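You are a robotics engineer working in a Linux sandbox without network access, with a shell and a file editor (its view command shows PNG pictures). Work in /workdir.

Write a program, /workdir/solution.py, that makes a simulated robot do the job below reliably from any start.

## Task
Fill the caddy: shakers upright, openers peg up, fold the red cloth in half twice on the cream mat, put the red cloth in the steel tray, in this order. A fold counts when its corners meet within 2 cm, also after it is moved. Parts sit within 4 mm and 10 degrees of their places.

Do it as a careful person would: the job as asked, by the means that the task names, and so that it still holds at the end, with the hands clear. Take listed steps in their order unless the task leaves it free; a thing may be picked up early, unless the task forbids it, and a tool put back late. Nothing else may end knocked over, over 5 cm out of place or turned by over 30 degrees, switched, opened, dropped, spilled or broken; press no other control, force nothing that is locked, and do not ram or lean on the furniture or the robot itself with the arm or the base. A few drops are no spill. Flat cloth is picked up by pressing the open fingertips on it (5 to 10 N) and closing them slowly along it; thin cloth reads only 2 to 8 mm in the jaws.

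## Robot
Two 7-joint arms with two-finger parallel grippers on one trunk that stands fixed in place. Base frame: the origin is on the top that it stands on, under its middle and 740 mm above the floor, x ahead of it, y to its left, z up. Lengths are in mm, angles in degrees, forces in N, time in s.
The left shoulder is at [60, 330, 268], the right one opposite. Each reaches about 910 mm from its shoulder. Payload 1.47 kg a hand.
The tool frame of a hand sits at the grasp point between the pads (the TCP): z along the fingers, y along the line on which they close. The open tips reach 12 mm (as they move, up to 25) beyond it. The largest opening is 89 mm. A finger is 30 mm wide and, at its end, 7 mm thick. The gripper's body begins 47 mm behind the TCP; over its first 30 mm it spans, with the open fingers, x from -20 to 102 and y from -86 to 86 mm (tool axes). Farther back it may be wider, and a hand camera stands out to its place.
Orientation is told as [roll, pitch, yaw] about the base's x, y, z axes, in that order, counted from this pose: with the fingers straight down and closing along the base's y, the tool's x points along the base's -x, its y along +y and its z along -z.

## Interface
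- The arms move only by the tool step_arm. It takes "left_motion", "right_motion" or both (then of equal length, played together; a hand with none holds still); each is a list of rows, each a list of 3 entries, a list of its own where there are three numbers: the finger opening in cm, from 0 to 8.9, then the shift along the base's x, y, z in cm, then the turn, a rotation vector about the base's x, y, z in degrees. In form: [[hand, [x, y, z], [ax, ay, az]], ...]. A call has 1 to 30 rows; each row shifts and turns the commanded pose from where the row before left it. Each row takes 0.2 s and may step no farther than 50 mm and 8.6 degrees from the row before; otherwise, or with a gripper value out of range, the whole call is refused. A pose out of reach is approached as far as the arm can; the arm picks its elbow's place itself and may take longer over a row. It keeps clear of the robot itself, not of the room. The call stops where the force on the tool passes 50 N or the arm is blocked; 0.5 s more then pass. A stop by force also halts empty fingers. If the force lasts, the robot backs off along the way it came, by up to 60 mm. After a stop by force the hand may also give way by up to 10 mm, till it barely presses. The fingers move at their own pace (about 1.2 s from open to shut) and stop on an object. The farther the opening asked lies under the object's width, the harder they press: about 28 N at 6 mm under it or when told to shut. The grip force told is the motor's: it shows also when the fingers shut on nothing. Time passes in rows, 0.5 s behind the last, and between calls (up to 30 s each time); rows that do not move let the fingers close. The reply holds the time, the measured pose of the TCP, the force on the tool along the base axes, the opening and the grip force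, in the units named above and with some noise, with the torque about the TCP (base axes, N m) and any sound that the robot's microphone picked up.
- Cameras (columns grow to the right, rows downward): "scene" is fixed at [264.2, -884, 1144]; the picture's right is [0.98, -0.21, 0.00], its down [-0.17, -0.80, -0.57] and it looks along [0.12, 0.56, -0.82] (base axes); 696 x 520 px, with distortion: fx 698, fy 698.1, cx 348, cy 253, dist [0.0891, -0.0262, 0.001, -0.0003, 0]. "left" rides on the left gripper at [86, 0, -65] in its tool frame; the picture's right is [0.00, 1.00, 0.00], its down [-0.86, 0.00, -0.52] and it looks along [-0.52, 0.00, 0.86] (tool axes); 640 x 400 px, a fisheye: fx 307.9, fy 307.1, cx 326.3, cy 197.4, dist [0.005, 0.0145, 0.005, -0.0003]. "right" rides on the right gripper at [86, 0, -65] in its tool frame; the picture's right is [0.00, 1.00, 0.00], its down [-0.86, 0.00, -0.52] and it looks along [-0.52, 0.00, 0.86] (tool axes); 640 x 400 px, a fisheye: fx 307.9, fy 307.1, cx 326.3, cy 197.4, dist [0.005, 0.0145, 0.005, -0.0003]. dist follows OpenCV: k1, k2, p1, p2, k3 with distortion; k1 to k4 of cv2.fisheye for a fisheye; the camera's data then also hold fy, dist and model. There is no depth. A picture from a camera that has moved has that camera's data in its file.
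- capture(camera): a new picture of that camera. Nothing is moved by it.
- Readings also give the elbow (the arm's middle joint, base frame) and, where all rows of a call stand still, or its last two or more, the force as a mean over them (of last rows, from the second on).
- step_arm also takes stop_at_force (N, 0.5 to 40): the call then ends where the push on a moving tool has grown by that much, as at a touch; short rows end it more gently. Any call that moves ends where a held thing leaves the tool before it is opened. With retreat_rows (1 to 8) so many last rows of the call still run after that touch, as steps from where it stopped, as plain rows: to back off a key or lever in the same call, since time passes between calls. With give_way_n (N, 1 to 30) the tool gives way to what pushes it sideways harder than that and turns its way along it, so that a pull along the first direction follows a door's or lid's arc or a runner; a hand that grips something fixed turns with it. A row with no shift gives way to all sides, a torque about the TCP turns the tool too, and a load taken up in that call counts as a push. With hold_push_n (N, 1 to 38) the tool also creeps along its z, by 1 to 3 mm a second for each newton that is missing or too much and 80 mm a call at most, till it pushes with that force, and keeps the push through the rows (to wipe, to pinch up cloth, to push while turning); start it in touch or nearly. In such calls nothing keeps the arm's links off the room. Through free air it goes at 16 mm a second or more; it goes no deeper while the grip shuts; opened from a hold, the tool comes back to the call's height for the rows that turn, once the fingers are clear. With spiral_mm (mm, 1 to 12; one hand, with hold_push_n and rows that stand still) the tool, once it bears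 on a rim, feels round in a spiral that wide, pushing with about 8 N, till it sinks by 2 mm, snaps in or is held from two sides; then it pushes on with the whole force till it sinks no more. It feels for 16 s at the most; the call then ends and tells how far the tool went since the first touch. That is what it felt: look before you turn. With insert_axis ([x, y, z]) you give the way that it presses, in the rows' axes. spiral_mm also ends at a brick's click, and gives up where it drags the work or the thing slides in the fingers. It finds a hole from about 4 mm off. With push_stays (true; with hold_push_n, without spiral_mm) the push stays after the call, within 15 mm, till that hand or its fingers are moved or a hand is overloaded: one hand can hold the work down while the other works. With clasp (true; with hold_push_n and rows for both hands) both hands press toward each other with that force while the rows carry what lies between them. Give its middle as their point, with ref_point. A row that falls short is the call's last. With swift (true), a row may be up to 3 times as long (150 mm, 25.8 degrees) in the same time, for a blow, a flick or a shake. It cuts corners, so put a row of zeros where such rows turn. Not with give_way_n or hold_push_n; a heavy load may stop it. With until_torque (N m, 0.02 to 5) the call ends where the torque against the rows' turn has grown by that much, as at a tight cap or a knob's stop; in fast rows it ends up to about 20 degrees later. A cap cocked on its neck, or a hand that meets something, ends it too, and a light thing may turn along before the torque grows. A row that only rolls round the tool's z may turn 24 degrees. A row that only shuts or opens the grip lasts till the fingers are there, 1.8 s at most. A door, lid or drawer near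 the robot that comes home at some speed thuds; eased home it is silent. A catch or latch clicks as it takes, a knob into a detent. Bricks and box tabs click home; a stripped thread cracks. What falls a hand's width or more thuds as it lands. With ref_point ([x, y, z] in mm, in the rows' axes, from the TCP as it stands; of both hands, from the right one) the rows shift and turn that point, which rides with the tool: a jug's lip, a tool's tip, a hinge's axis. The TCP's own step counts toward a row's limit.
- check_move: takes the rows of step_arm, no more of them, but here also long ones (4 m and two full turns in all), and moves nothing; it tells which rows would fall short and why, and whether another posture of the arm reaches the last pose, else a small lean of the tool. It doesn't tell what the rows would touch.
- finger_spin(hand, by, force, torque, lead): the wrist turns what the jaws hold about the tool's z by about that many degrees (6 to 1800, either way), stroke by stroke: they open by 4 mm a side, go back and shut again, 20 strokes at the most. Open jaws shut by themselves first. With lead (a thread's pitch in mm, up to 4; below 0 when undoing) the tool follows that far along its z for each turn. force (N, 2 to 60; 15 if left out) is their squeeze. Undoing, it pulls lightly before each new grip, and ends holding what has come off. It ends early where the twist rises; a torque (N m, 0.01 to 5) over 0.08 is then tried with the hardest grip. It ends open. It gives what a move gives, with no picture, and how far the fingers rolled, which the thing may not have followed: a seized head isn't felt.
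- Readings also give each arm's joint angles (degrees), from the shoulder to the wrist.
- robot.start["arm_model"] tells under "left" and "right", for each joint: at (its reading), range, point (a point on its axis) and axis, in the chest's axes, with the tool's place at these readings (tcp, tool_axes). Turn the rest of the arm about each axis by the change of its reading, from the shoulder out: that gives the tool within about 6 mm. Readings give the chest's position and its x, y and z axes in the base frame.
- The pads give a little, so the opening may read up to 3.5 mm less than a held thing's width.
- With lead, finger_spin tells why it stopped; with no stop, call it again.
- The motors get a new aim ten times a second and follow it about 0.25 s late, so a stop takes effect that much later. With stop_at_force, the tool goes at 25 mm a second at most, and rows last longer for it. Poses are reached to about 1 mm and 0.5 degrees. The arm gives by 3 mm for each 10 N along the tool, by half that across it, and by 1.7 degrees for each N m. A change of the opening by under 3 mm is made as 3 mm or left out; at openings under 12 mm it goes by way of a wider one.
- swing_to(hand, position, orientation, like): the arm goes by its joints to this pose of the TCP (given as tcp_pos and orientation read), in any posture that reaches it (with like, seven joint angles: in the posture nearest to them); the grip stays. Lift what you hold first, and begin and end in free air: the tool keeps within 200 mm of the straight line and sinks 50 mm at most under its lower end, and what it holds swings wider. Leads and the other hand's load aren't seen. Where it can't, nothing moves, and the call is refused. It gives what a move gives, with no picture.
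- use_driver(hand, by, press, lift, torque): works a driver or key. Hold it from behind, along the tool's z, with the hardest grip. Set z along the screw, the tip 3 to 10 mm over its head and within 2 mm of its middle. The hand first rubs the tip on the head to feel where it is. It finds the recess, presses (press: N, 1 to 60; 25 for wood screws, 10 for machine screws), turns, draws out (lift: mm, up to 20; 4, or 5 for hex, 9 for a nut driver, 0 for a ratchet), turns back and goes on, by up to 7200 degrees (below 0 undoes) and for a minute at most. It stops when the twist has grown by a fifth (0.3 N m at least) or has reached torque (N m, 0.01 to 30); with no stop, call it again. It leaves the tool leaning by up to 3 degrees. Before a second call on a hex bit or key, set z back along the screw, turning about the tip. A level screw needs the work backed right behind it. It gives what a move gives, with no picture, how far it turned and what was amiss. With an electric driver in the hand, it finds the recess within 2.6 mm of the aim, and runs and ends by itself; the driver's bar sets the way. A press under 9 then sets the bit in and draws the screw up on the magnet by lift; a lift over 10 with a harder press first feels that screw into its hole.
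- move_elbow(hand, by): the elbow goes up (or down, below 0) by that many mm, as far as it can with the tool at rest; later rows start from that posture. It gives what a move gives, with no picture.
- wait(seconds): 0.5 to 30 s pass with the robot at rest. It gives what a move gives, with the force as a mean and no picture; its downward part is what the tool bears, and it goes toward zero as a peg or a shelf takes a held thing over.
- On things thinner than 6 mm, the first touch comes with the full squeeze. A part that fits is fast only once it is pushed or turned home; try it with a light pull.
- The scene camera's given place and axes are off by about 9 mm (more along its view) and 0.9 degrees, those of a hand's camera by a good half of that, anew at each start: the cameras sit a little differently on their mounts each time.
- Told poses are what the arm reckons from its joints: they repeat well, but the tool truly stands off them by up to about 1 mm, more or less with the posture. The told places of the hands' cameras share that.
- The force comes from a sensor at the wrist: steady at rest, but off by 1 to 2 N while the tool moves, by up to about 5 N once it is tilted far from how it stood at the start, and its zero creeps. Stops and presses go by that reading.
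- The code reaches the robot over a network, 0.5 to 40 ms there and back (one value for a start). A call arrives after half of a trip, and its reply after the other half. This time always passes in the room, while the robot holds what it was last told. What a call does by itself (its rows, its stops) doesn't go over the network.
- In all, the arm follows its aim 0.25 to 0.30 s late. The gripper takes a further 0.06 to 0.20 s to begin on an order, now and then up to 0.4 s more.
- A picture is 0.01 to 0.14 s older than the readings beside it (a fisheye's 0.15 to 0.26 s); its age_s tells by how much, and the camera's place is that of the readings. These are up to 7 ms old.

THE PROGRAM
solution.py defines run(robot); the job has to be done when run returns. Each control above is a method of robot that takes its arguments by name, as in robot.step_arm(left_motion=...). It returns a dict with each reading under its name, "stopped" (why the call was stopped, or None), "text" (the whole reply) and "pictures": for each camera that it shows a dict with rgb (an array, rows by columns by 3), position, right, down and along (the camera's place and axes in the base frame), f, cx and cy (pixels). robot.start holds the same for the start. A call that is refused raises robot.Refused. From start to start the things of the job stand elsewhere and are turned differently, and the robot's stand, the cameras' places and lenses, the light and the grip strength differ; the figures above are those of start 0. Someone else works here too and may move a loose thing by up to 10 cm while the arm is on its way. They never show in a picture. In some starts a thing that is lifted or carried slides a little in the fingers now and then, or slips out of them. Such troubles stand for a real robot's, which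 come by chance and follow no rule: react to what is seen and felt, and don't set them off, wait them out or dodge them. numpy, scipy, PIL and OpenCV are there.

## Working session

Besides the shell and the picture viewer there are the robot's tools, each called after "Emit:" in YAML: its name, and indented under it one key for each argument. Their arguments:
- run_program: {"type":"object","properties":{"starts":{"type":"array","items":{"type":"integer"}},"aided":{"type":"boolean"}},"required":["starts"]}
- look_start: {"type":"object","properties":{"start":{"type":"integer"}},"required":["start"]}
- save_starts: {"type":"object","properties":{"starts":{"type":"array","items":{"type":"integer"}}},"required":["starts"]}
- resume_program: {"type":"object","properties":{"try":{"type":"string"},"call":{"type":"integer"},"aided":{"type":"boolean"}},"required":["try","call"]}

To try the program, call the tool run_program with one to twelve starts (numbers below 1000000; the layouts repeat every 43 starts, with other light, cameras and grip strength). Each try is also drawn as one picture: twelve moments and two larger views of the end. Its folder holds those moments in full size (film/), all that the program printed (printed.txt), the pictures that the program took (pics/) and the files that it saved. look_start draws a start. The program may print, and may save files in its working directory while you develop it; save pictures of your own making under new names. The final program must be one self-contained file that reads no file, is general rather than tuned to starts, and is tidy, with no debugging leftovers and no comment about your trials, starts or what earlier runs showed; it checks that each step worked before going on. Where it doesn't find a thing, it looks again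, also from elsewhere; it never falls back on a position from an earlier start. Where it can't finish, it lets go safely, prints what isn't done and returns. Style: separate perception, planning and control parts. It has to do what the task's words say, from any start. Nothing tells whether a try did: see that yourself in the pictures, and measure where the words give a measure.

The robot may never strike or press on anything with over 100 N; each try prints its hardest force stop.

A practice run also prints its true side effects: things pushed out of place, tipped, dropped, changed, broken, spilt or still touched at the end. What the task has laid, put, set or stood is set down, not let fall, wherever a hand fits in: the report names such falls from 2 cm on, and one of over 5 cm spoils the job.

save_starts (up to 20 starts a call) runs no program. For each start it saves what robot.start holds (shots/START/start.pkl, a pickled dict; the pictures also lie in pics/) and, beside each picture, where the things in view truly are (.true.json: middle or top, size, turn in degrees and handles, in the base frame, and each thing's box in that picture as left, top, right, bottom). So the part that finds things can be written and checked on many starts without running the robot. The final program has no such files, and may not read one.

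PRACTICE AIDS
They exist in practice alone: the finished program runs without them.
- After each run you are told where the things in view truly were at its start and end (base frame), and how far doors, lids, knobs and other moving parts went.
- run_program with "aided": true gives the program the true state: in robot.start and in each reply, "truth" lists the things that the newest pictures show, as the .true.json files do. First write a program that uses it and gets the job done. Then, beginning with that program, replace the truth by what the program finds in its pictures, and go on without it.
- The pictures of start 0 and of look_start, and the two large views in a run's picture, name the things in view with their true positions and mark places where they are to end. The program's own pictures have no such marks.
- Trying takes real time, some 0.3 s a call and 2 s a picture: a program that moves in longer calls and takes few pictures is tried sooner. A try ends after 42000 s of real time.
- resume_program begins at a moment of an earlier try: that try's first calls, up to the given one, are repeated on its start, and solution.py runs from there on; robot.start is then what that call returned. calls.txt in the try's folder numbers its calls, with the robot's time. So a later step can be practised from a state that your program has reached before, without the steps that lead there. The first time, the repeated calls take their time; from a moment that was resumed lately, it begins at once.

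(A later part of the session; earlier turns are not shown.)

```bash
cd /workdir; cat src/00_head.py src/02_geometry.py src/05_things.py src/30_arm.py
```

```text
"""Fill the caddy, fold the red cloth twice on the mat and put it in the tray.

Lengths are in mm, angles in degrees, forces in N; places are in the base frame.
"""
import itertools
from dataclasses import dataclass, replace
from functools import cached_property

import cv2
import numpy as np
from scipy import ndimage
from scipy.optimize import least_squares, minimize
from scipy.spatial.transform import Rotation

UP = np.array([0.0, 0.0, 1.0])


class Failure(Exception):
    """A step of the job did not work."""


# ---------------------------------------------------------------- geometry

def heading(angle):
    """Level unit vector at an angle from the base's x."""
    return np.array([np.cos(np.radians(angle)), np.sin(np.radians(angle)), 0.0])


def bearing(vector):
    return np.degrees(np.arctan2(vector[1], vector[0]))


def unit(vector):
    return vector / np.linalg.norm(vector, axis=-1, keepdims=True)


def level(point, z):
    """The point moved to height z."""
    return np.array([point[0], point[1], z], float)


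def ring(middle, radius, count):
    return middle + radius * np.array([heading(360 * k / count) for k in range(count)])


def wrap(angle):
    return (angle + 180.0) % 360.0 - 180.0


@dataclass(frozen=True)
class Pose:
    """A pose of the tool. With a positive tilt the camera's side of the hand is raised."""
    point: np.ndarray
    yaw: float
    tilt: float = 0.0
    roll: float = 0.0

    @property
    def axes(self):
        turn = Rotation.from_euler("xyz", [self.roll, self.tilt, self.yaw], degrees=True)
        return turn.as_matrix() @ np.diag([-1.0, 1.0, -1.0])

    def moved(self, shift):
        return replace(self, point=self.point + shift)

    def at_height(self, z):
        return replace(self, point=level(self.point, z))

    def carrying(self, tool_point, place):
        """The same orientation, with a point of the tool frame at the given place."""
        return replace(self, point=place - self.axes @ tool_point)

    def to_base(self, tool_points):
        return tool_points @ self.axes.T + self.point

    def to_tool(self, points):
        return (points - self.point) @ self.axes

    def towards(self, other, share):
        ends = [(p.point, p.yaw, p.tilt, p.roll) for p in (self, other)]
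        return Pose(*(a + share * (b - a) for a, b in zip(*ends)))

    def turn_to(self, other):
        return Rotation.from_matrix(other.axes @ self.axes.T).as_rotvec(degrees=True)


# ---------------------------------------------------------------- the things of the job

@dataclass(frozen=True)
class Kind:
    """A round part. Its axis runs from its foot to its head: a cap or a peg."""
    name: str
    colours: tuple           # that its body may show
    radius: float
    length: float
    body: float              # length from the foot to the head
    head_radius: float
    head_colour: str


SALT = Kind("salt shaker", ("cream", "steel"), 18.0, 74.0, 62.0, 18.0, "steel")
MINT = Kind("mint shaker", ("mint",), 14.5, 74.0, 62.0, 14.5, "steel")
SPICE = Kind("spice shaker", ("spice",), 23.0, 74.0, 62.0, 23.0, "steel")
OPENER = Kind("opener", ("orange",), 10.0, 82.0, 55.0, 5.5, "orange")

CAP_HOLES_HEIGHT = 75.0      # of the holes in a shaker's cap, over its foot
CADDY_SIZE = (260.0, 66.0)
CADDY_TOP = 32.0
CADDY_FLOOR = 6.0
# Each hole of the caddy: its part, its place along the caddy and its radius.
HOLES = ((SALT, -100.0, 19.2), (OPENER, -50.0, 11.0), (MINT, -3.0, 15.8),
         (OPENER, 44.0, 11.0), (SPICE, 98.0, 24.2))
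MAT_SIZE = (440.0, 326.0)
MAT_TOP = 4.0
TRAY_SIZE = (270.0, 210.0)
TRAY_RIM = 20.0
TRAY_FLOOR = 4.0
CLOTH_SIZE = (383.0, 283.0)
CLOTH_TOP = 5.5


@dataclass(frozen=True)
class Placed:
    """A level thing: its middle and the direction of its long side."""
    middle: np.ndarray
    angle: float

    def at(self, along, across=0.0):
        along, across = np.asarray(along)[..., None], np.asarray(across)[..., None]
        return self.middle + along * heading(self.angle) + across * heading(self.angle + 90)

    def corners(self, size):
        return self.at(*(np.array([[-1, 1, 1, -1], [-1, -1, 1, 1]]) * np.array(size)[:, None] / 2))

    def local(self, points):
        return (points - self.middle) @ np.array([heading(self.angle), heading(self.angle + 90)]).T


@dataclass(frozen=True)
class Part:
    kind: Kind
    foot: np.ndarray
    axis: np.ndarray

    @property
    def upright(self):
        return self.axis[2] > 0.7

    @property
    def in_caddy(self):
        return self.upright and self.foot[2] == CADDY_FLOOR

    @property
    def middle(self):
        return self.foot + self.axis * self.kind.length / 2

    def circle(self, along, radius, count):
        """Points round the axis, at a distance from the foot."""
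        aside = heading(bearing(self.axis) + 90)
        return self.foot + ring(UP * along, radius, count) @ np.array([aside, np.cross(self.axis, aside), self.axis])

    def shifted(self, shift, turn):
        """The part moved, and turned about the upright through its middle."""
        axis = Rotation.from_euler("z", turn, degrees=True).apply(self.axis)
        return Part(self.kind, self.middle + shift - axis * self.kind.length / 2, axis)

    def held_in(self, pose):
        """The part in the tool frame, centred by the jaws."""
        return Part(self.kind, pose.to_tool(self.foot) * (1, 0, 1), unit(self.axis @ pose.axes * (1, 0, 1)))

    def carried_by(self, pose):
        """A part of the tool frame in the base frame."""
        return Part(self.kind, pose.to_base(self.foot), pose.axes @ self.axis)


def seated(caddy, hole):
    """The part of a hole, as it is to stand there."""
    return Part(HOLES[hole][0], level(caddy.at(HOLES[hole][1]), CADDY_FLOOR), UP)


@dataclass(frozen=True)
class Cloth:
    """The cloth as seen from above: its four corners, counterclockwise, and the points that it covers."""
    corners: np.ndarray
    points: np.ndarray

    @property
    def middle(self):
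        return self.corners.mean(axis=0)

    def halving(self, angle):
        """The ends of the line that halves the cloth in about that direction."""
        order = np.argsort(self.corners @ heading(angle))
        start, goal = self.corners[order[:2]].mean(axis=0), self.corners[order[2:]].mean(axis=0)
        line = Placed(start, bearing(goal - start))
        along, across = line.local(self.points).T
        return line.at(np.percentile(along[abs(across) < 20], (0.3, 99.7)))

    def size(self, angle):
        """The greater length of its two sides along a direction, and that of the two across it."""
        sides = np.roll(self.corners, 1, axis=0) - self.corners
        lengths = np.linalg.norm(sides, axis=1)[np.argsort(-abs(unit(sides) @ heading(angle)))]
        return np.array([lengths[:2].max(), lengths[2:].max()])


# ---------------------------------------------------------------- planning: the arm and the room

CAMERA = np.array([86.0, 0.0, -65.0])       # in the tool frame
CAMERA_AXES = np.array([[0.0, 1, 0], [-0.86, 0, -0.52], [-0.52, 0, 0.86]]).T   # right, down, along
CAMERA_LEAN = 31.0                          # the tilt at which the camera looks straight down
WRIST = np.array([0.0, 0.0, -247.0])
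FINGER_HALF_WIDTH = 15.0
WIDEST = 89.0                               # opening of the fingers
BASE_RADIUS = 66.0
MAST_RADIUS = 50.0                          # the robot's post, at the base's origin


def tip_reach(opening):
    """How far the fingertips reach beyond the TCP."""
    return 25.0 - 13.0 * (opening / WIDEST) ** 2.4


def hand_balls(opening):
    """Balls (x, y, z, radius) in the tool frame that cover the hand and the wrist."""
    tip, half = tip_reach(opening), opening / 2
    balls = [(0, 0, z, 48) for z in (-150, -200, -247)] + [(58, 0, -105, 14)]
    for side in (-1, 1):
        balls += [(x, side * (half + 4), tip - back, 4) for x in (-11, 0, 11) for back in (4, 14, 24)]
        balls += [(x, side * (half + 8), tip - back, 9) for x in (-7, 7) for back in (35, 48)]
        balls += [(x, side * (half + 21), tip - 66, 13) for x in (-5, 5)]
        balls += [(0, side * (half + 24), -66, 20), (0, side * 20, -68, 27), (0, side * 20, -110, 34),
                  (-45, side * 10, -98, 24), (86, side * 10, -74, 22)]
    return np.array(balls, float)


def part_balls(part):
    """Balls (x, y, z, radius) that stand for a part."""
    rims = [part.circle(along, part.kind.radius - 4, 8) for along in np.linspace(4, part.kind.length - 4, 4)]
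    return np.c_[np.concatenate(rims), np.full(32, 4.0)]


class Arm:
    """The kinematics of one arm. Joint angles may come in batches, one posture a row."""

    def __init__(self, start, side):
        model, chest = start["arm_model"][side], np.array(start["chest position"])
        self.zero = np.array(model["at"])
        self.limits = np.array(model["range"])
        self.points = np.array(model["point"]) + chest
        self.axes = unit(np.array(model["axis"]))
        self.tcp = np.array(model["tcp"]) + chest
        self.tool = np.array(model["tool_axes"]).T
        self.shoulder = self.points[0]
        self.sense = np.sign(self.axes[0, 2])

    def frames(self, joints):
        """The joints' points and axes, the TCP and the tool's axes."""
        turn, shift = np.tile(np.eye(3), (len(joints), 1, 1)), np.zeros((len(joints), 3))
        points, axes = [], []
        for point, axis, angle in zip(self.points, self.axes, np.radians(joints - self.zero).T):
            points.append(turn @ point + shift)
            axes.append(turn @ axis)
            turn = turn @ Rotation.from_rotvec(angle[:, None] * axis).as_matrix()
            shift = points[-1] - turn @ point
        return np.stack(points, 1), np.stack(axes, 1), turn @ self.tcp + shift, turn @ self.tool

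    def _solve(self, joints, poses, free, rounds):
        """The least change of the free joints that reaches the poses, and whether it does."""
        goals, goal_axes = np.array([p.point for p in poses]), np.array([p.axes for p in poses])
        for _ in range(rounds):
            points, axes, tcp, tool = self.frames(joints)
            slopes = np.concatenate([np.cross(axes, tcp[:, None] - points) / 1000, axes], axis=2) * free[:, None]
            turn = Rotation.from_matrix(goal_axes @ tool.transpose(0, 2, 1)).as_rotvec()
            error = np.concatenate([(goals - tcp) / 1000, turn], axis=1)
            pull = np.linalg.solve(slopes.transpose(0, 2, 1) @ slopes + 1e-5 * np.eye(6), error[..., None])
            step = np.degrees(slopes @ pull)[..., 0]
            joints = joints + step * np.minimum(1, 20 / (abs(step).max(axis=1, keepdims=True) + 1e-9))
        return joints, np.linalg.norm(error, axis=1) < 2e-3

    def slack(self, joints):
        """How far the postures are from the nearest joint limit."""
        return np.minimum(joints - self.limits[:, 0], self.limits[:, 1] - joints).min(axis=-1)

    def azimuth(self, pose):
        return bearing(pose.to_base(WRIST) - self.shoulder)

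    def wound(self, pose, joints):
        """The pose with its yaw counted in whole turns as the wrist stands in that posture."""
        expected = self.azimuth(pose) + 180 - self.sense * joints[6]
        return replace(pose, yaw=expected + wrap(pose.yaw - expected))

    def postures(self, poses, swing=0.0):
        """The elbow-up postures for the poses and their slack, which is -1 out of reach.
        `swing` is the angle of the third joint, which leans the elbow aside."""
        seeds = np.array([[self.sense * self.azimuth(p) - swing, -15, swing, 135, 0, 60,
                           self.sense * wrap(180 + self.azimuth(p) - p.yaw)] for p in poses])
        joints, reached = self._solve(seeds, poses, np.array([1.0, 1, 0, 1, 1, 1, 1]), 30)
        joints[:, 6] = wrap(joints[:, 6])
        return joints, np.where(reached, self.slack(joints), -1.0)

    def follow(self, joints, poses):
        """The postures that the arm takes along closely spaced poses, as far as it gets."""
        path = []
        for pose in poses:
            (joints,), (reached,) = self._solve(joints[None], [pose], np.ones(7), 4)
            if not reached or self.slack(joints) < 2:
                break
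            path.append(joints)

    def arc(self, start, goal, step=40.0):
        """Closely spaced poses from start to goal on which the wrist goes round the shoulder."""
        spokes = [level(pose.to_base(WRIST) - self.shoulder, 0) for pose in (start, goal)]
        radii, angles = np.linalg.norm(spokes, axis=1), [bearing(spoke) for spoke in spokes]

        def at(share):
            pose = start.towards(goal, share)
            spoke = heading(np.interp(share, (0, 1), angles)) * np.interp(share, (0, 1), radii)
            return pose.carrying(WRIST, self.shoulder + spoke).at_height(pose.point[2])

        length = np.linalg.norm(np.diff([at(share).point for share in np.linspace(0, 1, 9)], axis=0), axis=1).sum()
        return [at(share) for share in np.linspace(0, 1, 1 + row_count(start, goal, length / step))[1:]]

    def link_balls(self, joints):
        """Balls along the upper arm and the forearm, for each posture."""
        points = self.frames(joints)[0]
        chain = [points[:, a] + share * (points[:, b] - points[:, a])
                 for a, b in ((1, 2), (3, 5)) for share in (0.0, 0.25, 0.5, 0.75, 1.0)]
        radii = np.tile([62.0, 55, 50, 50, 55, 55, 50, 45, 45, 48], (len(joints), 1))
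        return np.dstack([np.stack(chain, 1), radii])


def row_count(start, goal, least=1.0, turn=8.0):
    """How many rows the turn from start to goal takes, or `least` if that is more."""
    angle = np.hypot(goal.tilt - start.tilt, abs(goal.yaw - start.yaw) + abs(goal.roll - start.roll))
    return int(np.ceil(max(least, angle / turn, 1.0)))


def straight(start, goal, step=40.0):
    count = row_count(start, goal, np.linalg.norm(goal.point - start.point) / step)
    return [start.towards(goal, k / count) for k in range(1, count + 1)]


def outside(*excesses):
    """The distance from a solid, given how far points lie beyond each of its pairs of faces."""
    excesses = np.array(np.broadcast_arrays(*excesses))
    return np.linalg.norm(np.maximum(excesses, 0), axis=0) + np.minimum(excesses.max(axis=0), 0)


@dataclass
class Room:
    """What is known of the table. `filled` holds the numbers of the caddy's filled holes;
    with an `allowance` the things count as that much smaller."""
    mat: Placed = None
    wall: Placed = None
    tray: Placed = None
    caddy: Placed = None
    loose: tuple = ()
    filled: frozenset = frozenset()
    allowance: float = 0.0

    @property
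    def seated(self):
        return [seated(self.caddy, hole) for hole in self.filled]

    def without(self, part):
        return replace(self, loose=tuple(other for other in self.loose if other is not part))

    def floor(self, points):
        """The height on which a part would rest at the points."""
        boxes = ((self.mat, MAT_SIZE, MAT_TOP), (self.tray, TRAY_SIZE, TRAY_FLOOR), (self.caddy, CADDY_SIZE, CADDY_TOP))
        return np.max([top * (abs(box.local(points)) < np.array(size) / 2).all(axis=-1)
                       for box, size, top in boxes], axis=0)

    def inland(self, point):
        """How far at least a point is from the table's edge, going by what stands on the table."""
        corners = np.concatenate([self.mat.corners(MAT_SIZE), self.tray.corners(TRAY_SIZE),
                                  self.caddy.corners(CADDY_SIZE)])
        return cv2.pointPolygonTest(cv2.convexHull(corners[:, :2].astype(np.float32)), point[:2].tolist(), True)

    def bare(self, part):
        """Whether a part would rest on the bare table there, with room round it."""
        balls = part_balls(part)
        off_mat = (abs(self.mat.local(balls[:, :3])) > np.array(MAT_SIZE) / 2 + 8).any(axis=1).all()
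        return off_mat and self.inland(part.middle) > 25 and self.gaps(balls * (1, 1, 0, 1) + (0, 0, 10, 0), steep=10.0) > 20

    def gaps(self, balls, steep=1.0):
        """The least distance of each set of balls from the things in the room. Heights over the
        table, the mat and the caddy count `steep` times, for the fingers may come close to these."""
        points, radii = balls[..., :3], balls[..., 3] - self.allowance

        def over(top):
            return (points[..., 2] - radii - top) * steep + radii

        gaps = [over(0.0), np.hypot(points[..., 0], points[..., 1]) - MAST_RADIUS]
        if self.wall is not None:
            gaps.append(-self.wall.local(points)[..., 0] - 20)
        for box, size, height in ((self.mat, MAT_SIZE, over(MAT_TOP)), (self.caddy, CADDY_SIZE, over(CADDY_TOP)),
                                  (self.tray, TRAY_SIZE, points[..., 2] - TRAY_RIM)):
            if box is not None:
                beyond = abs(box.local(points)) - np.array(size) / 2
                gaps.append(outside(beyond[..., 0], beyond[..., 1], height))
        for part in (*self.loose, *self.seated):
            along = (points - part.middle) @ part.axis
            aside = np.linalg.norm(points - part.middle - along[..., None] * part.axis, axis=-1)
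            gaps.append(outside(abs(along) - part.kind.length / 2, aside - part.kind.radius))
        return (np.min(gaps, axis=0) - radii).min(axis=-1)


def placed_balls(poses, balls):
    """Balls of the tool frame in the base frame, one set a pose."""
    return np.array([np.c_[pose.to_base(balls[:, :3]), balls[:, 3]] for pose in poses])


def clearances(arm, room, poses, joints, opening):
    """For each pose: how clear the hand and the arm are of the room and of the robot itself."""
    hand, links = placed_balls(poses, hand_balls(opening)), arm.link_balls(joints)
    spoke = hand[..., :3] - arm.shoulder
    base = outside(np.hypot(spoke[..., 0], spoke[..., 1]) - BASE_RADIUS, spoke[..., 2]) - hand[..., 3]
    upper = links[:, None, :5] - hand[:, :, None] * (1, 1, 1, -1)
    own = np.minimum(base.min(axis=1), (np.linalg.norm(upper[..., :3], axis=-1) - upper[..., 3]).min(axis=(1, 2)))
    return np.min([room.gaps(hand, steep=6.0), room.gaps(links[:, 2:]), own], axis=0)
```

```bash
cd /workdir; cat src/35_plan.py src/37_fold.py
```

```text
# ---------------------------------------------------------------- planning: ways, looks and parts

HOVER = 165.0            # height of the TCP from which a part is measured and approached
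ENTRY = 12.0             # height of a carried part's foot over the caddy before it goes in
SWINGS = (0.0, 25.0, -25.0)
WIDE_SWINGS = (*SWINGS, 55.0, -55.0)


def ranked(arm, room, poses, opening, costs, least_gap=1.0, swing=0.0):
    """The usable poses as (cost, pose, joints), with tight places and strained postures last."""
    joints, slack = arm.postures(poses, swing)
    gaps = clearances(arm, room, poses, joints, opening)
    strain = np.maximum(25 - slack, 0) / 8 + np.maximum(20 - abs(joints[:, 5]), 0) / 5 + abs(swing) / 25
    costs = np.array(costs) + strain + abs(joints[:, 4]) / 60 + abs(joints[:, 6]) / 200 + np.maximum(16 - gaps, 0) / 3
    return [(costs[i], arm.wound(poses[i], joints[i]), joints[i]) for i in np.argsort(costs)
            if slack[i] > 4 and gaps[i] >= least_gap]


def passable(arm, room, joints, way, opening, least_gap=1.0):
    """The posture at the end of a way that the arm can follow without touching anything, or None."""
    path = arm.follow(joints, way)
    if len(path) == len(way) and clearances(arm, room, way, path, opening).min() >= least_gap:
        return path[-1]
    return None


def plan_travel(arm, room, start, joints, goal, opening):
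    """A way through the free air to a pose: up, round the shoulder and down. None if there is none."""
    for rise in (0, 60, 130):
        ends = [pose.at_height(max(pose.point[2], HOVER + rise)) for pose in (start, goal)]
        way = straight(start, ends[0]) + arm.arc(*ends) + straight(ends[1], goal)
        postures, slack = arm.postures(way)
        if passable(arm, room, joints, way, opening) is not None or (
                slack.min() > 2 and abs(np.diff(postures, axis=0)).max() < 60
                and clearances(arm, room, way, postures, opening).min() >= 1.0):
            return way
    return None


def plan_looks(arm, room, target, distance, yaws, aims):
    """Poses from which the camera sees the target, best from straight above. By the aims it may
    look past the target, which brings that out of the way of the fingers."""
    poses, costs = [], []
    for yaw, lean in itertools.product(yaws, (0, 15, 30, 45)):
        place = target + distance * (np.cos(np.radians(lean)) * UP - np.sin(np.radians(lean)) * heading(yaw))
        for aim in aims:
            pose = Pose(place, yaw, CAMERA_LEAN - lean - aim).carrying(CAMERA, place)
            if pose.point[2] >= HOVER - 25:
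                poses.append(pose)
                costs.append(lean / 12 + aim / 40)
    return [choice[1:] for choice in ranked(arm, room, poses, WIDEST, costs, 15.0)] if poses else []


@dataclass(frozen=True)
class Transfer:
    """How a part gets to its goal. `joints` is the posture over the grip."""
    grip: Pose
    joints: np.ndarray
    opening: float
    seat: Pose           # with the part at its goal


def grip_on(part, yaw, tilt):
    """The pose that grips an upright part by its upper half, or a lying one near its head."""
    kind, reach = part.kind, tip_reach(2 * part.kind.radius)
    pose = Pose(part.foot, yaw, tilt)
    if part.upright:
        return pose.carrying(UP * (reach - 13), part.foot + UP * (kind.length - 21))
    # The fingers' lowest corner ends under the part's axis, and the corner nearest to its foot
    # far enough from the foot to stay above the caddy.
    corners = np.array([[x, 0.0, reach] for x in (-FINGER_HALF_WIDTH, FINGER_HALF_WIDTH)]) @ pose.axes.T
    along = CADDY_TOP - CADDY_FLOOR + 1.5 - (corners @ part.axis).min()
    return pose.moved(part.axis * along - UP * (min(kind.radius - 2, 12.0) + corners[:, 2].min()))


def grip_choices(part, goal):
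    """Ways to hold a part, as (cost, tilt and yaws at the grip, tilt and yaws at the goal)."""
    any_yaw, angle = np.arange(0, 360, 10), bearing(part.axis)
    if part.upright:
        return [(abs(tilt) / 12, tilt, any_yaw, tilt, any_yaw) for tilt in (0, -12, -22, -32, 15)]
    if goal.upright:
        return ([(abs(tilt + 25) / 10, tilt, [angle + 180], tilt + 90, any_yaw) for tilt in (-15, -20, -25, -30)]
                + [(3.0, tilt, [angle], tilt - 90, any_yaw) for tilt in (55, 62)])
    return [(abs(tilt) / 12, tilt, [angle + turn], tilt, [bearing(goal.axis) + turn])
            for tilt in (0, -20, -30, 20, 40, 55) for turn in (0, 180)]


def plan_carry(arm, room, load, start, joints, goal):
    """The lowest clear way on which the hand brings its load to a pose, and the posture there; or None."""
    for rise in (0, 20, 45, 75, 110):
        ends = [pose.at_height(max(start.point[2], goal.point[2]) + rise) for pose in (start, goal)]
        across = arm.arc(*ends)
        if room.gaps(placed_balls([ends[0], *across], part_balls(load))).min() >= ENTRY - 3:
            way = straight(start, ends[0], 25.0) + across + straight(ends[1], goal, 25.0)
            path = arm.follow(joints, way)
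            if len(path) < len(way):
                break
            if clearances(arm, room, way, path, 2 * load.kind.radius).min() >= 1.0:
                return way, path[-1]
    return None


def entry_of(seat):
    return seat.moved(UP * (CADDY_TOP - CADDY_FLOOR + ENTRY))


def sightings(arm, room, load, seat):
    """Poses near a seat from which the camera sees the load's hole past the load, the best first."""
    rim = ring(level(seat.to_base(load.foot), CADDY_TOP), load.kind.radius + 5, 8)
    poses, costs = [], []
    shifts = np.arange(-120.0, 121.0, 20.0)
    for x, y, rise in itertools.product(shifts, shifts, (0.0, 54.0)):
        pose = entry_of(seat).moved([x, y, rise])
        eye, held = pose.to_base(CAMERA), load.carried_by(pose)
        right, down, along = ((rim - eye) @ pose.axes @ CAMERA_AXES).T
        if ((abs(right) < 0.8 * along).all() and (abs(down / along + 0.2) < 0.4).all()
                and not hidden(eye, rim, [held, *room.seated]).any() and room.gaps(part_balls(held)) > ENTRY - 3):
            poses.append(pose)
            costs.append(np.linalg.norm((rim.mean(axis=0) - eye)[:2]) / 20 + np.hypot(x, y) / 80 + rise / 25
                         + max(25 - room.inland(held.foot), 0) / 20)
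    found = [choice for swing in SWINGS if poses
             for choice in ranked(arm, room, poses, 2 * load.kind.radius, costs, swing=swing)[:2]]
    return [pose for _, pose, _ in sorted(found, key=lambda choice: choice[0]) if abs(pose.yaw - seat.yaw) < 1]


def plan_sighting(arm, room, load, start, joints, seat):
    """The way to a sighting from which the hand gets on to the seat, or None."""
    for pose in sightings(arm, room, load, seat)[:3]:
        there = plan_carry(arm, room, load, start, joints, pose)
        if there is not None and plan_lowering(arm, room, load, pose, there[1], seat) is not None:
            return there[0]
    return None


def plan_lowering(arm, room, load, start, joints, seat):
    """The way to just over a seat to which the hand can then go straight down, or None."""
    way, posture = plan_carry(arm, room, load, start, joints, entry_of(seat)) or (None, None)
    if way is None or passable(arm, room, posture, straight(way[-1], seat), 2 * load.kind.radius) is None:
        return None
    return way


def plan_seats(arm, room, goal, foot, tilt, yaws):
    """Poses, as (cost, pose), that hold a part at its goal; `foot` is its foot in the tool frame."""
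    turn = room.caddy.angle if goal.upright else 0.0
    seats = [Pose(goal.foot, yaw + turn, tilt).carrying(foot, goal.foot) for yaw in yaws]
    found = {}
    for swing in SWINGS:
        for cost, seat, _ in ranked(arm, room, seats, 2 * goal.kind.radius + 10, [0] * len(seats), swing=swing):
            found.setdefault(round(seat.yaw), (cost, seat))
    return sorted(found.values(), key=lambda choice: choice[0])[:10]


def plan_grips(arm, room, part, tilt, yaws):
    """Grips to which the open hand can go straight down, as (cost, transfer without a seat, posture at the grip)."""
    opening = 2 * part.kind.radius + (24 if part.upright else 10)
    grips = [grip_on(part, yaw, tilt) for yaw in yaws]
    for swing in WIDE_SWINGS:
        for cost, grip, _ in ranked(arm, room, grips, opening, [0] * len(grips), swing=swing)[:6]:
            hover = grip.at_height(HOVER)
            (joints,), (slack,) = arm.postures([hover], swing)
            if slack > 4 and abs(arm.wound(hover, joints).yaw - hover.yaw) < 1:
                lowered = passable(arm, room, joints, [hover, *straight(hover, grip, 25.0)], opening)
                if lowered is not None:
                    yield cost + max(12 - abs(lowered[5]), 0) / 3, Transfer(grip, joints, opening, None), lowered


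def plan_transfer(arm, room, part, goal):
    """The best way to bring a part to a goal in the caddy or on the table, or None."""
    others = room.without(part)
    plan_way = plan_sighting if goal.in_caddy else plan_lowering
    pairs = []
    for cost, tilt, yaws, seat_tilt, seat_yaws in grip_choices(part, goal):
        starts = list(itertools.islice(plan_grips(arm, others, part, tilt, yaws), 6))
        if starts:
            ends = plan_seats(arm, others, goal, starts[0][1].grip.to_tool(part.foot), seat_tilt, seat_yaws)
            pairs += [(cost + a + b + abs(start.grip.yaw - seat.yaw) / 150, replace(start, seat=seat), posture)
                      for (a, start, posture), (b, seat) in itertools.product(starts, ends)]
    for _, transfer, posture in sorted(pairs, key=lambda pair: pair[0])[:40]:
        if plan_way(arm, others, part.held_in(transfer.grip), transfer.grip, posture, transfer.seat) is not None:
            return transfer
    return None


def plan_shunt(arm, room, part, goal):
    """A way to move an awkward part to a free place from which it can reach its goal, or None."""
    others = room.without(part)
    if not any(next(plan_grips(arm, others, part, tilt, yaws), None) for _, tilt, yaws, *_ in grip_choices(part, part)):
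        return None
    moved = []
    for place in Grid(room.caddy.at(0), (500, 500), 35.0, room.caddy.angle).points.reshape(-1, 3):
        away = heading(bearing(place - arm.shoulder))
        moved.append(Part(part.kind, level(place, 0), UP) if part.upright else
                     Part(part.kind, level(place, part.kind.radius) - away * part.kind.length / 2, away))
    moved.sort(key=lambda there: np.linalg.norm(there.middle - part.middle) / 3
               + abs(np.linalg.norm(level(there.middle - arm.shoulder, 0)) - 360))
    for there in itertools.islice(filter(others.bare, moved), 10):
        transfer = plan_transfer(arm, room, part, there)
        if transfer is not None and plan_transfer(arm, others, there, goal) is not None:
            return there, transfer
    return None


# ---------------------------------------------------------------- planning: the cloth

SIDES = ("right", "left")
CLOTH_HOVER = 150.0
PINCH_HEIGHT = 35.0      # of the TCP, with the open fingertips just over the cloth
LET_GO = 25.0            # the opening at which the fingers leave the cloth


@dataclass(frozen=True)
class Fold:
    """One fold. Both hands pinch up the line that halves the cloth and lift it until the halves
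    hang side by side; then they lay it down, with the crease ahead. Pairs are (right, left)."""
    turn: float          # the direction of laying, from the mat's long side
    flap: float          # the length of each half
    ends: tuple          # where the crease may end, along that direction from the mat's middle
    insets: tuple        # of the pinches from the cloth's edge
    leads: tuple         # of the pinches ahead of the halving line; a half that falls short needs more
    opening: float
    force: float
    brush: float         # how far the hands go on while the hanging ends touch down
    drag: float          # how far they draw the ends over the mat after that
    lean: float          # of the fingers when they lay the crease down
    aside: float         # how far to their sides the hands get ready


FOLDS = (Fold(0.0, 191.0, (160.0, 120.0, 80.0, 185.0, 40.0), (22.0, 22.0), (-1.0, -4.0), 48.0, 7.0, 35.0, 0.0, 15.0, 50.0),
         Fold(-90.0, 141.0, (90.0, 125.0, 50.0, 10.0), (15.0, 18.0), (-4.0, -4.0), 60.0, 16.0, 60.0, 10.0, 10.0, 130.0))


@dataclass(frozen=True)
class Stroke:
    """What one hand does with the cloth. `joints` is its posture at `ready`."""
    ready: Pose
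    joints: np.ndarray
    pinch: Pose
    carry: list          # from the pinch to where it lets go
    leave: list


def tips_at(place, yaw, tilt=0.0, roll=0.0):
    """The pose with the shut fingertips at a place."""
    return Pose(place, yaw, tilt, roll).carrying(UP * tip_reach(0), place)


def checked_stroke(arm, room, poses, swing):
    """The stroke of (ready, pinch, carry, leave) and the balls that cover the arm along it, or None."""
    ready, pinch, carry, leave = poses
    (joints,), (slack,) = arm.postures([ready], swing)
    way = [ready, pinch.at_height(CLOTH_HOVER), pinch, *carry, *leave, ready]
    way = [pose for start, goal in zip(way, way[1:]) for pose in (start.towards(goal, 0.5), goal)]
    path = arm.follow(joints, way) if slack > 5 else []
    if len(path) < len(way) or arm.slack(path).min() < 5 or clearances(arm, room, way, path, LET_GO).min() < 4:
        return None
    balls = np.concatenate([placed_balls(way, hand_balls(LET_GO)), arm.link_balls(path)], axis=1)
    return Stroke(arm.wound(ready, joints), joints, pinch, carry, leave), balls


def fold_poses(fold, pinch, yaw, direction, shift, aside):
    """The poses (ready, pinch, carry, leave) of a hand that brings the crease `shift` ahead."""
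    def tips(ahead, height, lean=0.0):
        return tips_at(level(pinch + heading(direction) * ahead, height), yaw, roll=lean * np.sign(wrap(yaw - direction)))

    top = shift - fold.flap - fold.brush - fold.drag
    carry = [tips(0, 40), tips(top, fold.flap + 15), tips(top + fold.brush, fold.flap - 15),
             tips(shift - 20, 22, fold.lean), tips(shift, 14, fold.lean)]
    leave = [tips(shift + 25, 34, fold.lean), tips(shift + 25, CLOTH_HOVER - 25)]
    return Pose(level(pinch + aside, CLOTH_HOVER + 30), yaw), Pose(level(pinch, PINCH_HEIGHT), yaw), carry, leave


def apart(balls, others):
    gaps = np.linalg.norm(balls[:, :, None, :3] - others[:, None, :, :3], axis=-1)
    return (gaps - balls[:, :, None, 3] - others[:, None, :, 3]).min()


def plan_hands(arms, room, ends, fold, shift):
    """The strokes that lay the line between two ends down `shift` ahead of where it is, or None."""
    crease = bearing(ends[1] - ends[0])
    flips = (0, 180) if np.linalg.norm(ends[1] - ends[0]) > 250 else (0,)
    options = sorted(itertools.product(flips, (0, 8, -8), WIDE_SWINGS),
                     key=lambda option: option[0] / 100 + abs(option[1]) / 4 + abs(option[2]) / 30)
    strokes = []
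    for i, (side, inward) in enumerate(zip(SIDES, (1, -1))):
        pinch = ends[i] + heading(crease) * inward * fold.insets[i] + heading(crease - 90) * fold.leads[i]
        aside = heading(room.mat.angle - 90 * inward) * fold.aside
        found = (checked_stroke(arms[side], room, fold_poses(fold, pinch, crease + 180 * i + flip + twist,
                                                             crease - 90, shift, aside), swing)
                 for flip, twist, swing in options)
        strokes.append(list(itertools.islice(filter(None, found), 5)))
        if not strokes[-1]:
            return None
    for (right, right_balls), (left, left_balls) in itertools.product(*strokes):
        if apart(right_balls, left_balls) > 5:
            return {"right": right, "left": left}
    return None


def plan_fold(arms, room, cloth, fold, *later):
    """The strokes of both hands for a fold that leaves the later folds possible, or None."""
    ends = cloth.halving(room.mat.angle + fold.turn + 90)
    direction = bearing(ends[1] - ends[0]) - 90
    for end in fold.ends:
        shift = end - (ends.mean(axis=0) - room.mat.middle) @ heading(direction)
        strokes = plan_hands(arms, room, ends, fold, shift)
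        box = Placed(ends.mean(axis=0) + heading(direction) * (shift - fold.flap / 2), direction)
        size = (fold.flap, np.linalg.norm(ends[1] - ends[0]))
        folded = Cloth(box.corners(size), Grid(box.middle, size, 2.0, direction).points.reshape(-1, 3))
        if strokes is not None and (not later or plan_fold(arms, room, folded, *later) is not None):
            return strokes
    return None


@dataclass(frozen=True)
class Haul:
    """How the right hand draws the folded cloth into the tray by the middle of its crease."""
    inset: float = 22.0
    opening: float = 60.0
    force: float = 8.0
    height: float = 35.0     # of the fingertips on the way
    beyond: float = 30.0     # how far past the tray's middle they go


HAUL = Haul()


def plan_haul(arm, room, cloth):
    """The stroke that draws the cloth into the tray, or None."""
    ends = cloth.halving(room.mat.angle - 90)
    out, into = bearing(ends[1] - ends[0]), room.mat.angle - 90 + wrap(2 * (room.tray.angle - room.mat.angle)) / 2
    pinch, goal = ends[1] - heading(out) * HAUL.inset, room.tray.middle + heading(into) * HAUL.beyond
    handles = np.array([pinch, pinch + heading(bearing(goal - pinch) + 25) * 70, goal - heading(into) * 170, goal])
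    shares = np.linspace(0, 1, 13)[:, None]
    curve = np.hstack([(1 - shares) ** 3, 3 * shares * (1 - shares) ** 2, 3 * shares ** 2 * (1 - shares), shares ** 3]) @ handles
    courses = np.array([wrap(bearing(step) - out) for step in np.diff(curve, axis=0)])
    for tilt, swing, turn in itertools.product((0, 10, 20), WIDE_SWINGS, (90, -90)):
        yaw = out + turn
        yaws = yaw + np.r_[courses[:-1] * np.minimum(np.arange(1, 12) / 4, 0.8), wrap(into - out)]
        tilts = shares[1:, 0] ** 2 * tilt * np.sign(heading(yaw) @ (arm.shoulder - goal))     # for more reach
        carry = [tips_at(level(pinch, HAUL.height - 10), yaw),
                 *(tips_at(level(place, HAUL.height), *angles) for place, *angles in zip(curve[1:], yaws, tilts))]
        carry.append(carry[-1].at_height(TRAY_RIM + 22))
        leave = [carry[-1].moved(heading(into) * 12 + UP * 25), carry[-1].at_height(CLOTH_HOVER - 30)]
        poses = Pose(level(pinch, CLOTH_HOVER + 30), yaw), Pose(level(pinch, PINCH_HEIGHT), yaw), carry, leave
        if (found := checked_stroke(arm, replace(room, tray=None), poses, swing)) is not None:
            return {"right": found[0]}
    return None
```

```bash
cd /workdir; cat src/40_rig.py src/70_cloth.py
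```

```text
# ---------------------------------------------------------------- control: the arms

class Rig:
    """The two arms. A path is a list of poses; `paths` holds one of equal length for each hand."""

    def __init__(self, robot):
        self.robot = robot
        self.state = robot.start
        self.arms = {side: Arm(robot.start, side) for side in SIDES}
        self.opening = {side: min(self.width(side), WIDEST) for side in SIDES}

    def joints(self, side):
        return np.array(self.state[f"{side}_joint angles"], float)

    def width(self, side):
        return self.state[f"{side}_width"]

    def pose(self, side):
        roll, tilt, yaw = self.state[f"{side}_orientation"]
        pose = Pose(np.array(self.state[f"{side}_tcp_pos"], float), yaw, tilt, roll)
        return self.arms[side].wound(pose, self.joints(side))

    def _call(self, control, **arguments):
        try:
            self.state = getattr(self.robot, control)(**arguments)
        except self.robot.Refused as refusal:
            raise Failure(f"a move was refused: {refusal}") from refusal
        return self.state["stopped"]

    def _row(self, side, start=None, goal=None):
        if start is None:
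            return [self.opening[side] / 10, [0.0] * 3, [0.0] * 3]
        return [self.opening[side] / 10, ((goal.point - start.point) / 10).tolist(), start.turn_to(goal).tolist()]

    def _rows(self, paths, step):
        rows, poses = {side: [] for side in paths}, {side: self.pose(side) for side in paths}
        for goals in zip(*paths.values()):
            goals = {side: replace(goal, yaw=poses[side].yaw + wrap(goal.yaw - poses[side].yaw))
                     for side, goal in zip(paths, goals)}
            count = max(row_count(poses[side], goal, np.linalg.norm(goal.point - poses[side].point) / step, 8.5)
                        for side, goal in goals.items())
            for side, goal in goals.items():
                between = [poses[side].towards(goal, k / count) for k in range(count + 1)]
                rows[side] += [self._row(side, *pair) for pair in zip(between, between[1:])]
            poses = goals
        return rows

    def _play(self, rows, **options):
        """Plays rows, 30 a call; tells why they were stopped, if they were."""
        for first in range(0, len(next(iter(rows.values()))), 30):
            motions = {f"{side}_motion": rows[side][first:first + 30] for side in rows}
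            if stopped := self._call("step_arm", **motions, **options):
                return stopped
        return None

    def move(self, paths, opening=None, step=49.0, still=0):
        """Moves through the free air and checks that the hands got there."""
        if opening is not None:
            self.opening.update(dict.fromkeys(paths, opening))
        rows = self._rows(paths, step)
        if stopped := self._play({side: rows[side] + [self._row(side)] * still for side in rows}):
            raise Failure(f"a move was stopped: {stopped}")
        for side, path in paths.items():
            pose = self.pose(side)
            if np.linalg.norm(pose.point - path[-1].point) > 12 or np.linalg.norm(pose.turn_to(path[-1])) > 5:
                raise Failure(f"the {side} hand fell short of its goal")

    def rise(self, side, height):
        pose = self.pose(side)
        if pose.point[2] < height - 5:
            self.move({side: [pose.at_height(height)]}, step=35.0)

    def feel(self, side, path, force, step=5.0):
        """Moves slowly until the hand meets something; tells whether it did."""
        return self._play(self._rows({side: path}, step), stop_at_force=force) is not None

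    def press(self, sides, force, rows, then_open_to=None):
        """Presses along the fingers for some rows, and keeps pressing while the fingers move."""
        motions = {side: [self._row(side)] * rows for side in sides}
        if then_open_to is not None:
            self.opening.update(dict.fromkeys(sides, then_open_to))
            motions = {side: [*motions[side], self._row(side)] for side in sides}
        return self._play(motions, hold_push_n=force)

    def grip(self, sides, opening):
        self.opening.update(dict.fromkeys(sides, opening))
        self._play({side: [self._row(side)] for side in sides})

    def swing(self, side, pose, posture):
        if stopped := self._call("swing_to", hand=side, position=pose.point.tolist(), like=posture.tolist(),
                                 orientation=[float(wrap(angle)) for angle in (pose.roll, pose.tilt, pose.yaw)]):
            raise Failure(f"a move was stopped: {stopped}")

    def settle(self, side, posture):
        """Brings the arm into a posture while the tool stays where it is; in stages, if that is far."""
        pose, joints = self.pose(side), self.joints(side)
        if abs(joints - posture).max() > 10:
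            for swing in np.linspace(joints[2], posture[2], 2 + int(abs(joints - posture)[:3].max() / 60))[1:-1]:
                (between,), (slack,) = self.arms[side].postures([pose], swing)
                if slack > 3:
                    self.swing(side, pose, between)
            self.swing(side, pose, posture)

    def travel(self, side, room, goal, posture, opening=None):
        """Goes round everything in the room to a pose, and ends there in the given posture."""
        arm = self.arms[side]
        way = plan_travel(arm, room, self.pose(side), self.joints(side), goal, max(self.opening[side], opening or 0))
        if way is None:
            raise Failure(f"the {side} hand has no clear way")
        while len(arm.follow(self.joints(side), way)) < len(way) > 4:
            self.settle(side, arm.postures([self.pose(side)])[0][0])
            self.move({side: way[:4]})
            way = way[4:]
        self.move({side: way}, opening, still=1)
        self.settle(side, posture)


# ---------------------------------------------------------------- control: folding the cloth

class ClothFolder:
    """Folds the cloth twice with both hands and draws it into the tray with the right one."""

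    def __init__(self, rig, scout):
        self.rig, self.scout, self.room = rig, scout, scout.room
        self.cloth = None

    def measure(self, near, folds):
        """Looks at the cloth, which lies near a place and has been folded so many times."""
        distance, turn, height = ((450.0, 90, CLOTH_TOP), (350.0, 0, 9.0), (300.0, 90, 11.0))[folds]
        pictures = [self.scout.look_at(near, distance, self.room.mat.angle + turn + np.array([0, 180, -15, 15, 165, 195]), (15,))]
        self.cloth = self.scout.search(pictures, lambda seen: find_cloth(seen, near, height), "the cloth")
        print("  cloth", self.room.mat.local(self.cloth.corners).round(1).tolist(), self.cloth.size(self.room.mat.angle).round(1))

    def fold(self, number):
        fold = FOLDS[number]
        strokes = plan_fold(self.rig.arms, self.room, self.cloth, *FOLDS[number:])
        if strokes is None:
            raise Failure("the hands cannot get at the cloth")
        self.work(strokes, fold.opening, fold.force)
        (posture,), _ = self.rig.arms["left"].postures([PARK])
        self.rig.travel("left", self.room, self.rig.arms["left"].wound(PARK, posture), posture)
        crease = np.mean([stroke.carry[-1].point for stroke in strokes.values()], axis=0)
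        self.measure(level(crease - heading(self.room.mat.angle + fold.turn) * fold.flap / 2, 0), number + 1)

    def haul(self):
        strokes = plan_haul(self.rig.arms["right"], self.room, self.cloth)
        if strokes is None:
            raise Failure("the hand cannot bring the cloth to the tray")
        self.work(strokes, HAUL.opening, HAUL.force)
        self.measure(level(self.room.tray.middle, 0), 2)

    def work(self, strokes, opening, force):
        """Pinches the cloth up, carries it and lets it go."""
        rig = self.rig

        def move(path_of, **options):
            rig.move({side: path_of(stroke) for side, stroke in strokes.items()}, **options)

        for side, stroke in strokes.items():
            rig.travel(side, self.room, stroke.ready, stroke.joints, opening)
        self.probe(strokes)
        move(lambda stroke: [stroke.pinch.at_height(CLOTH_HOVER), stroke.pinch.moved(UP * 35)])
        move(lambda stroke: [stroke.pinch], step=20.0)
        rig.press(strokes, force, 4, then_open_to=13.0)
        rig.grip(strokes, 0.0)
        move(lambda stroke: stroke.carry[:1], step=15.0, still=1)
        move(lambda stroke: stroke.carry[1:], step=28.0)
        rig.grip(strokes, LET_GO)
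        move(lambda stroke: stroke.leave[:1], step=16.0)
        move(lambda stroke: [*stroke.leave[1:], stroke.ready][:len(strokes)], step=35.0)

    def probe(self, strokes):
        pass
```

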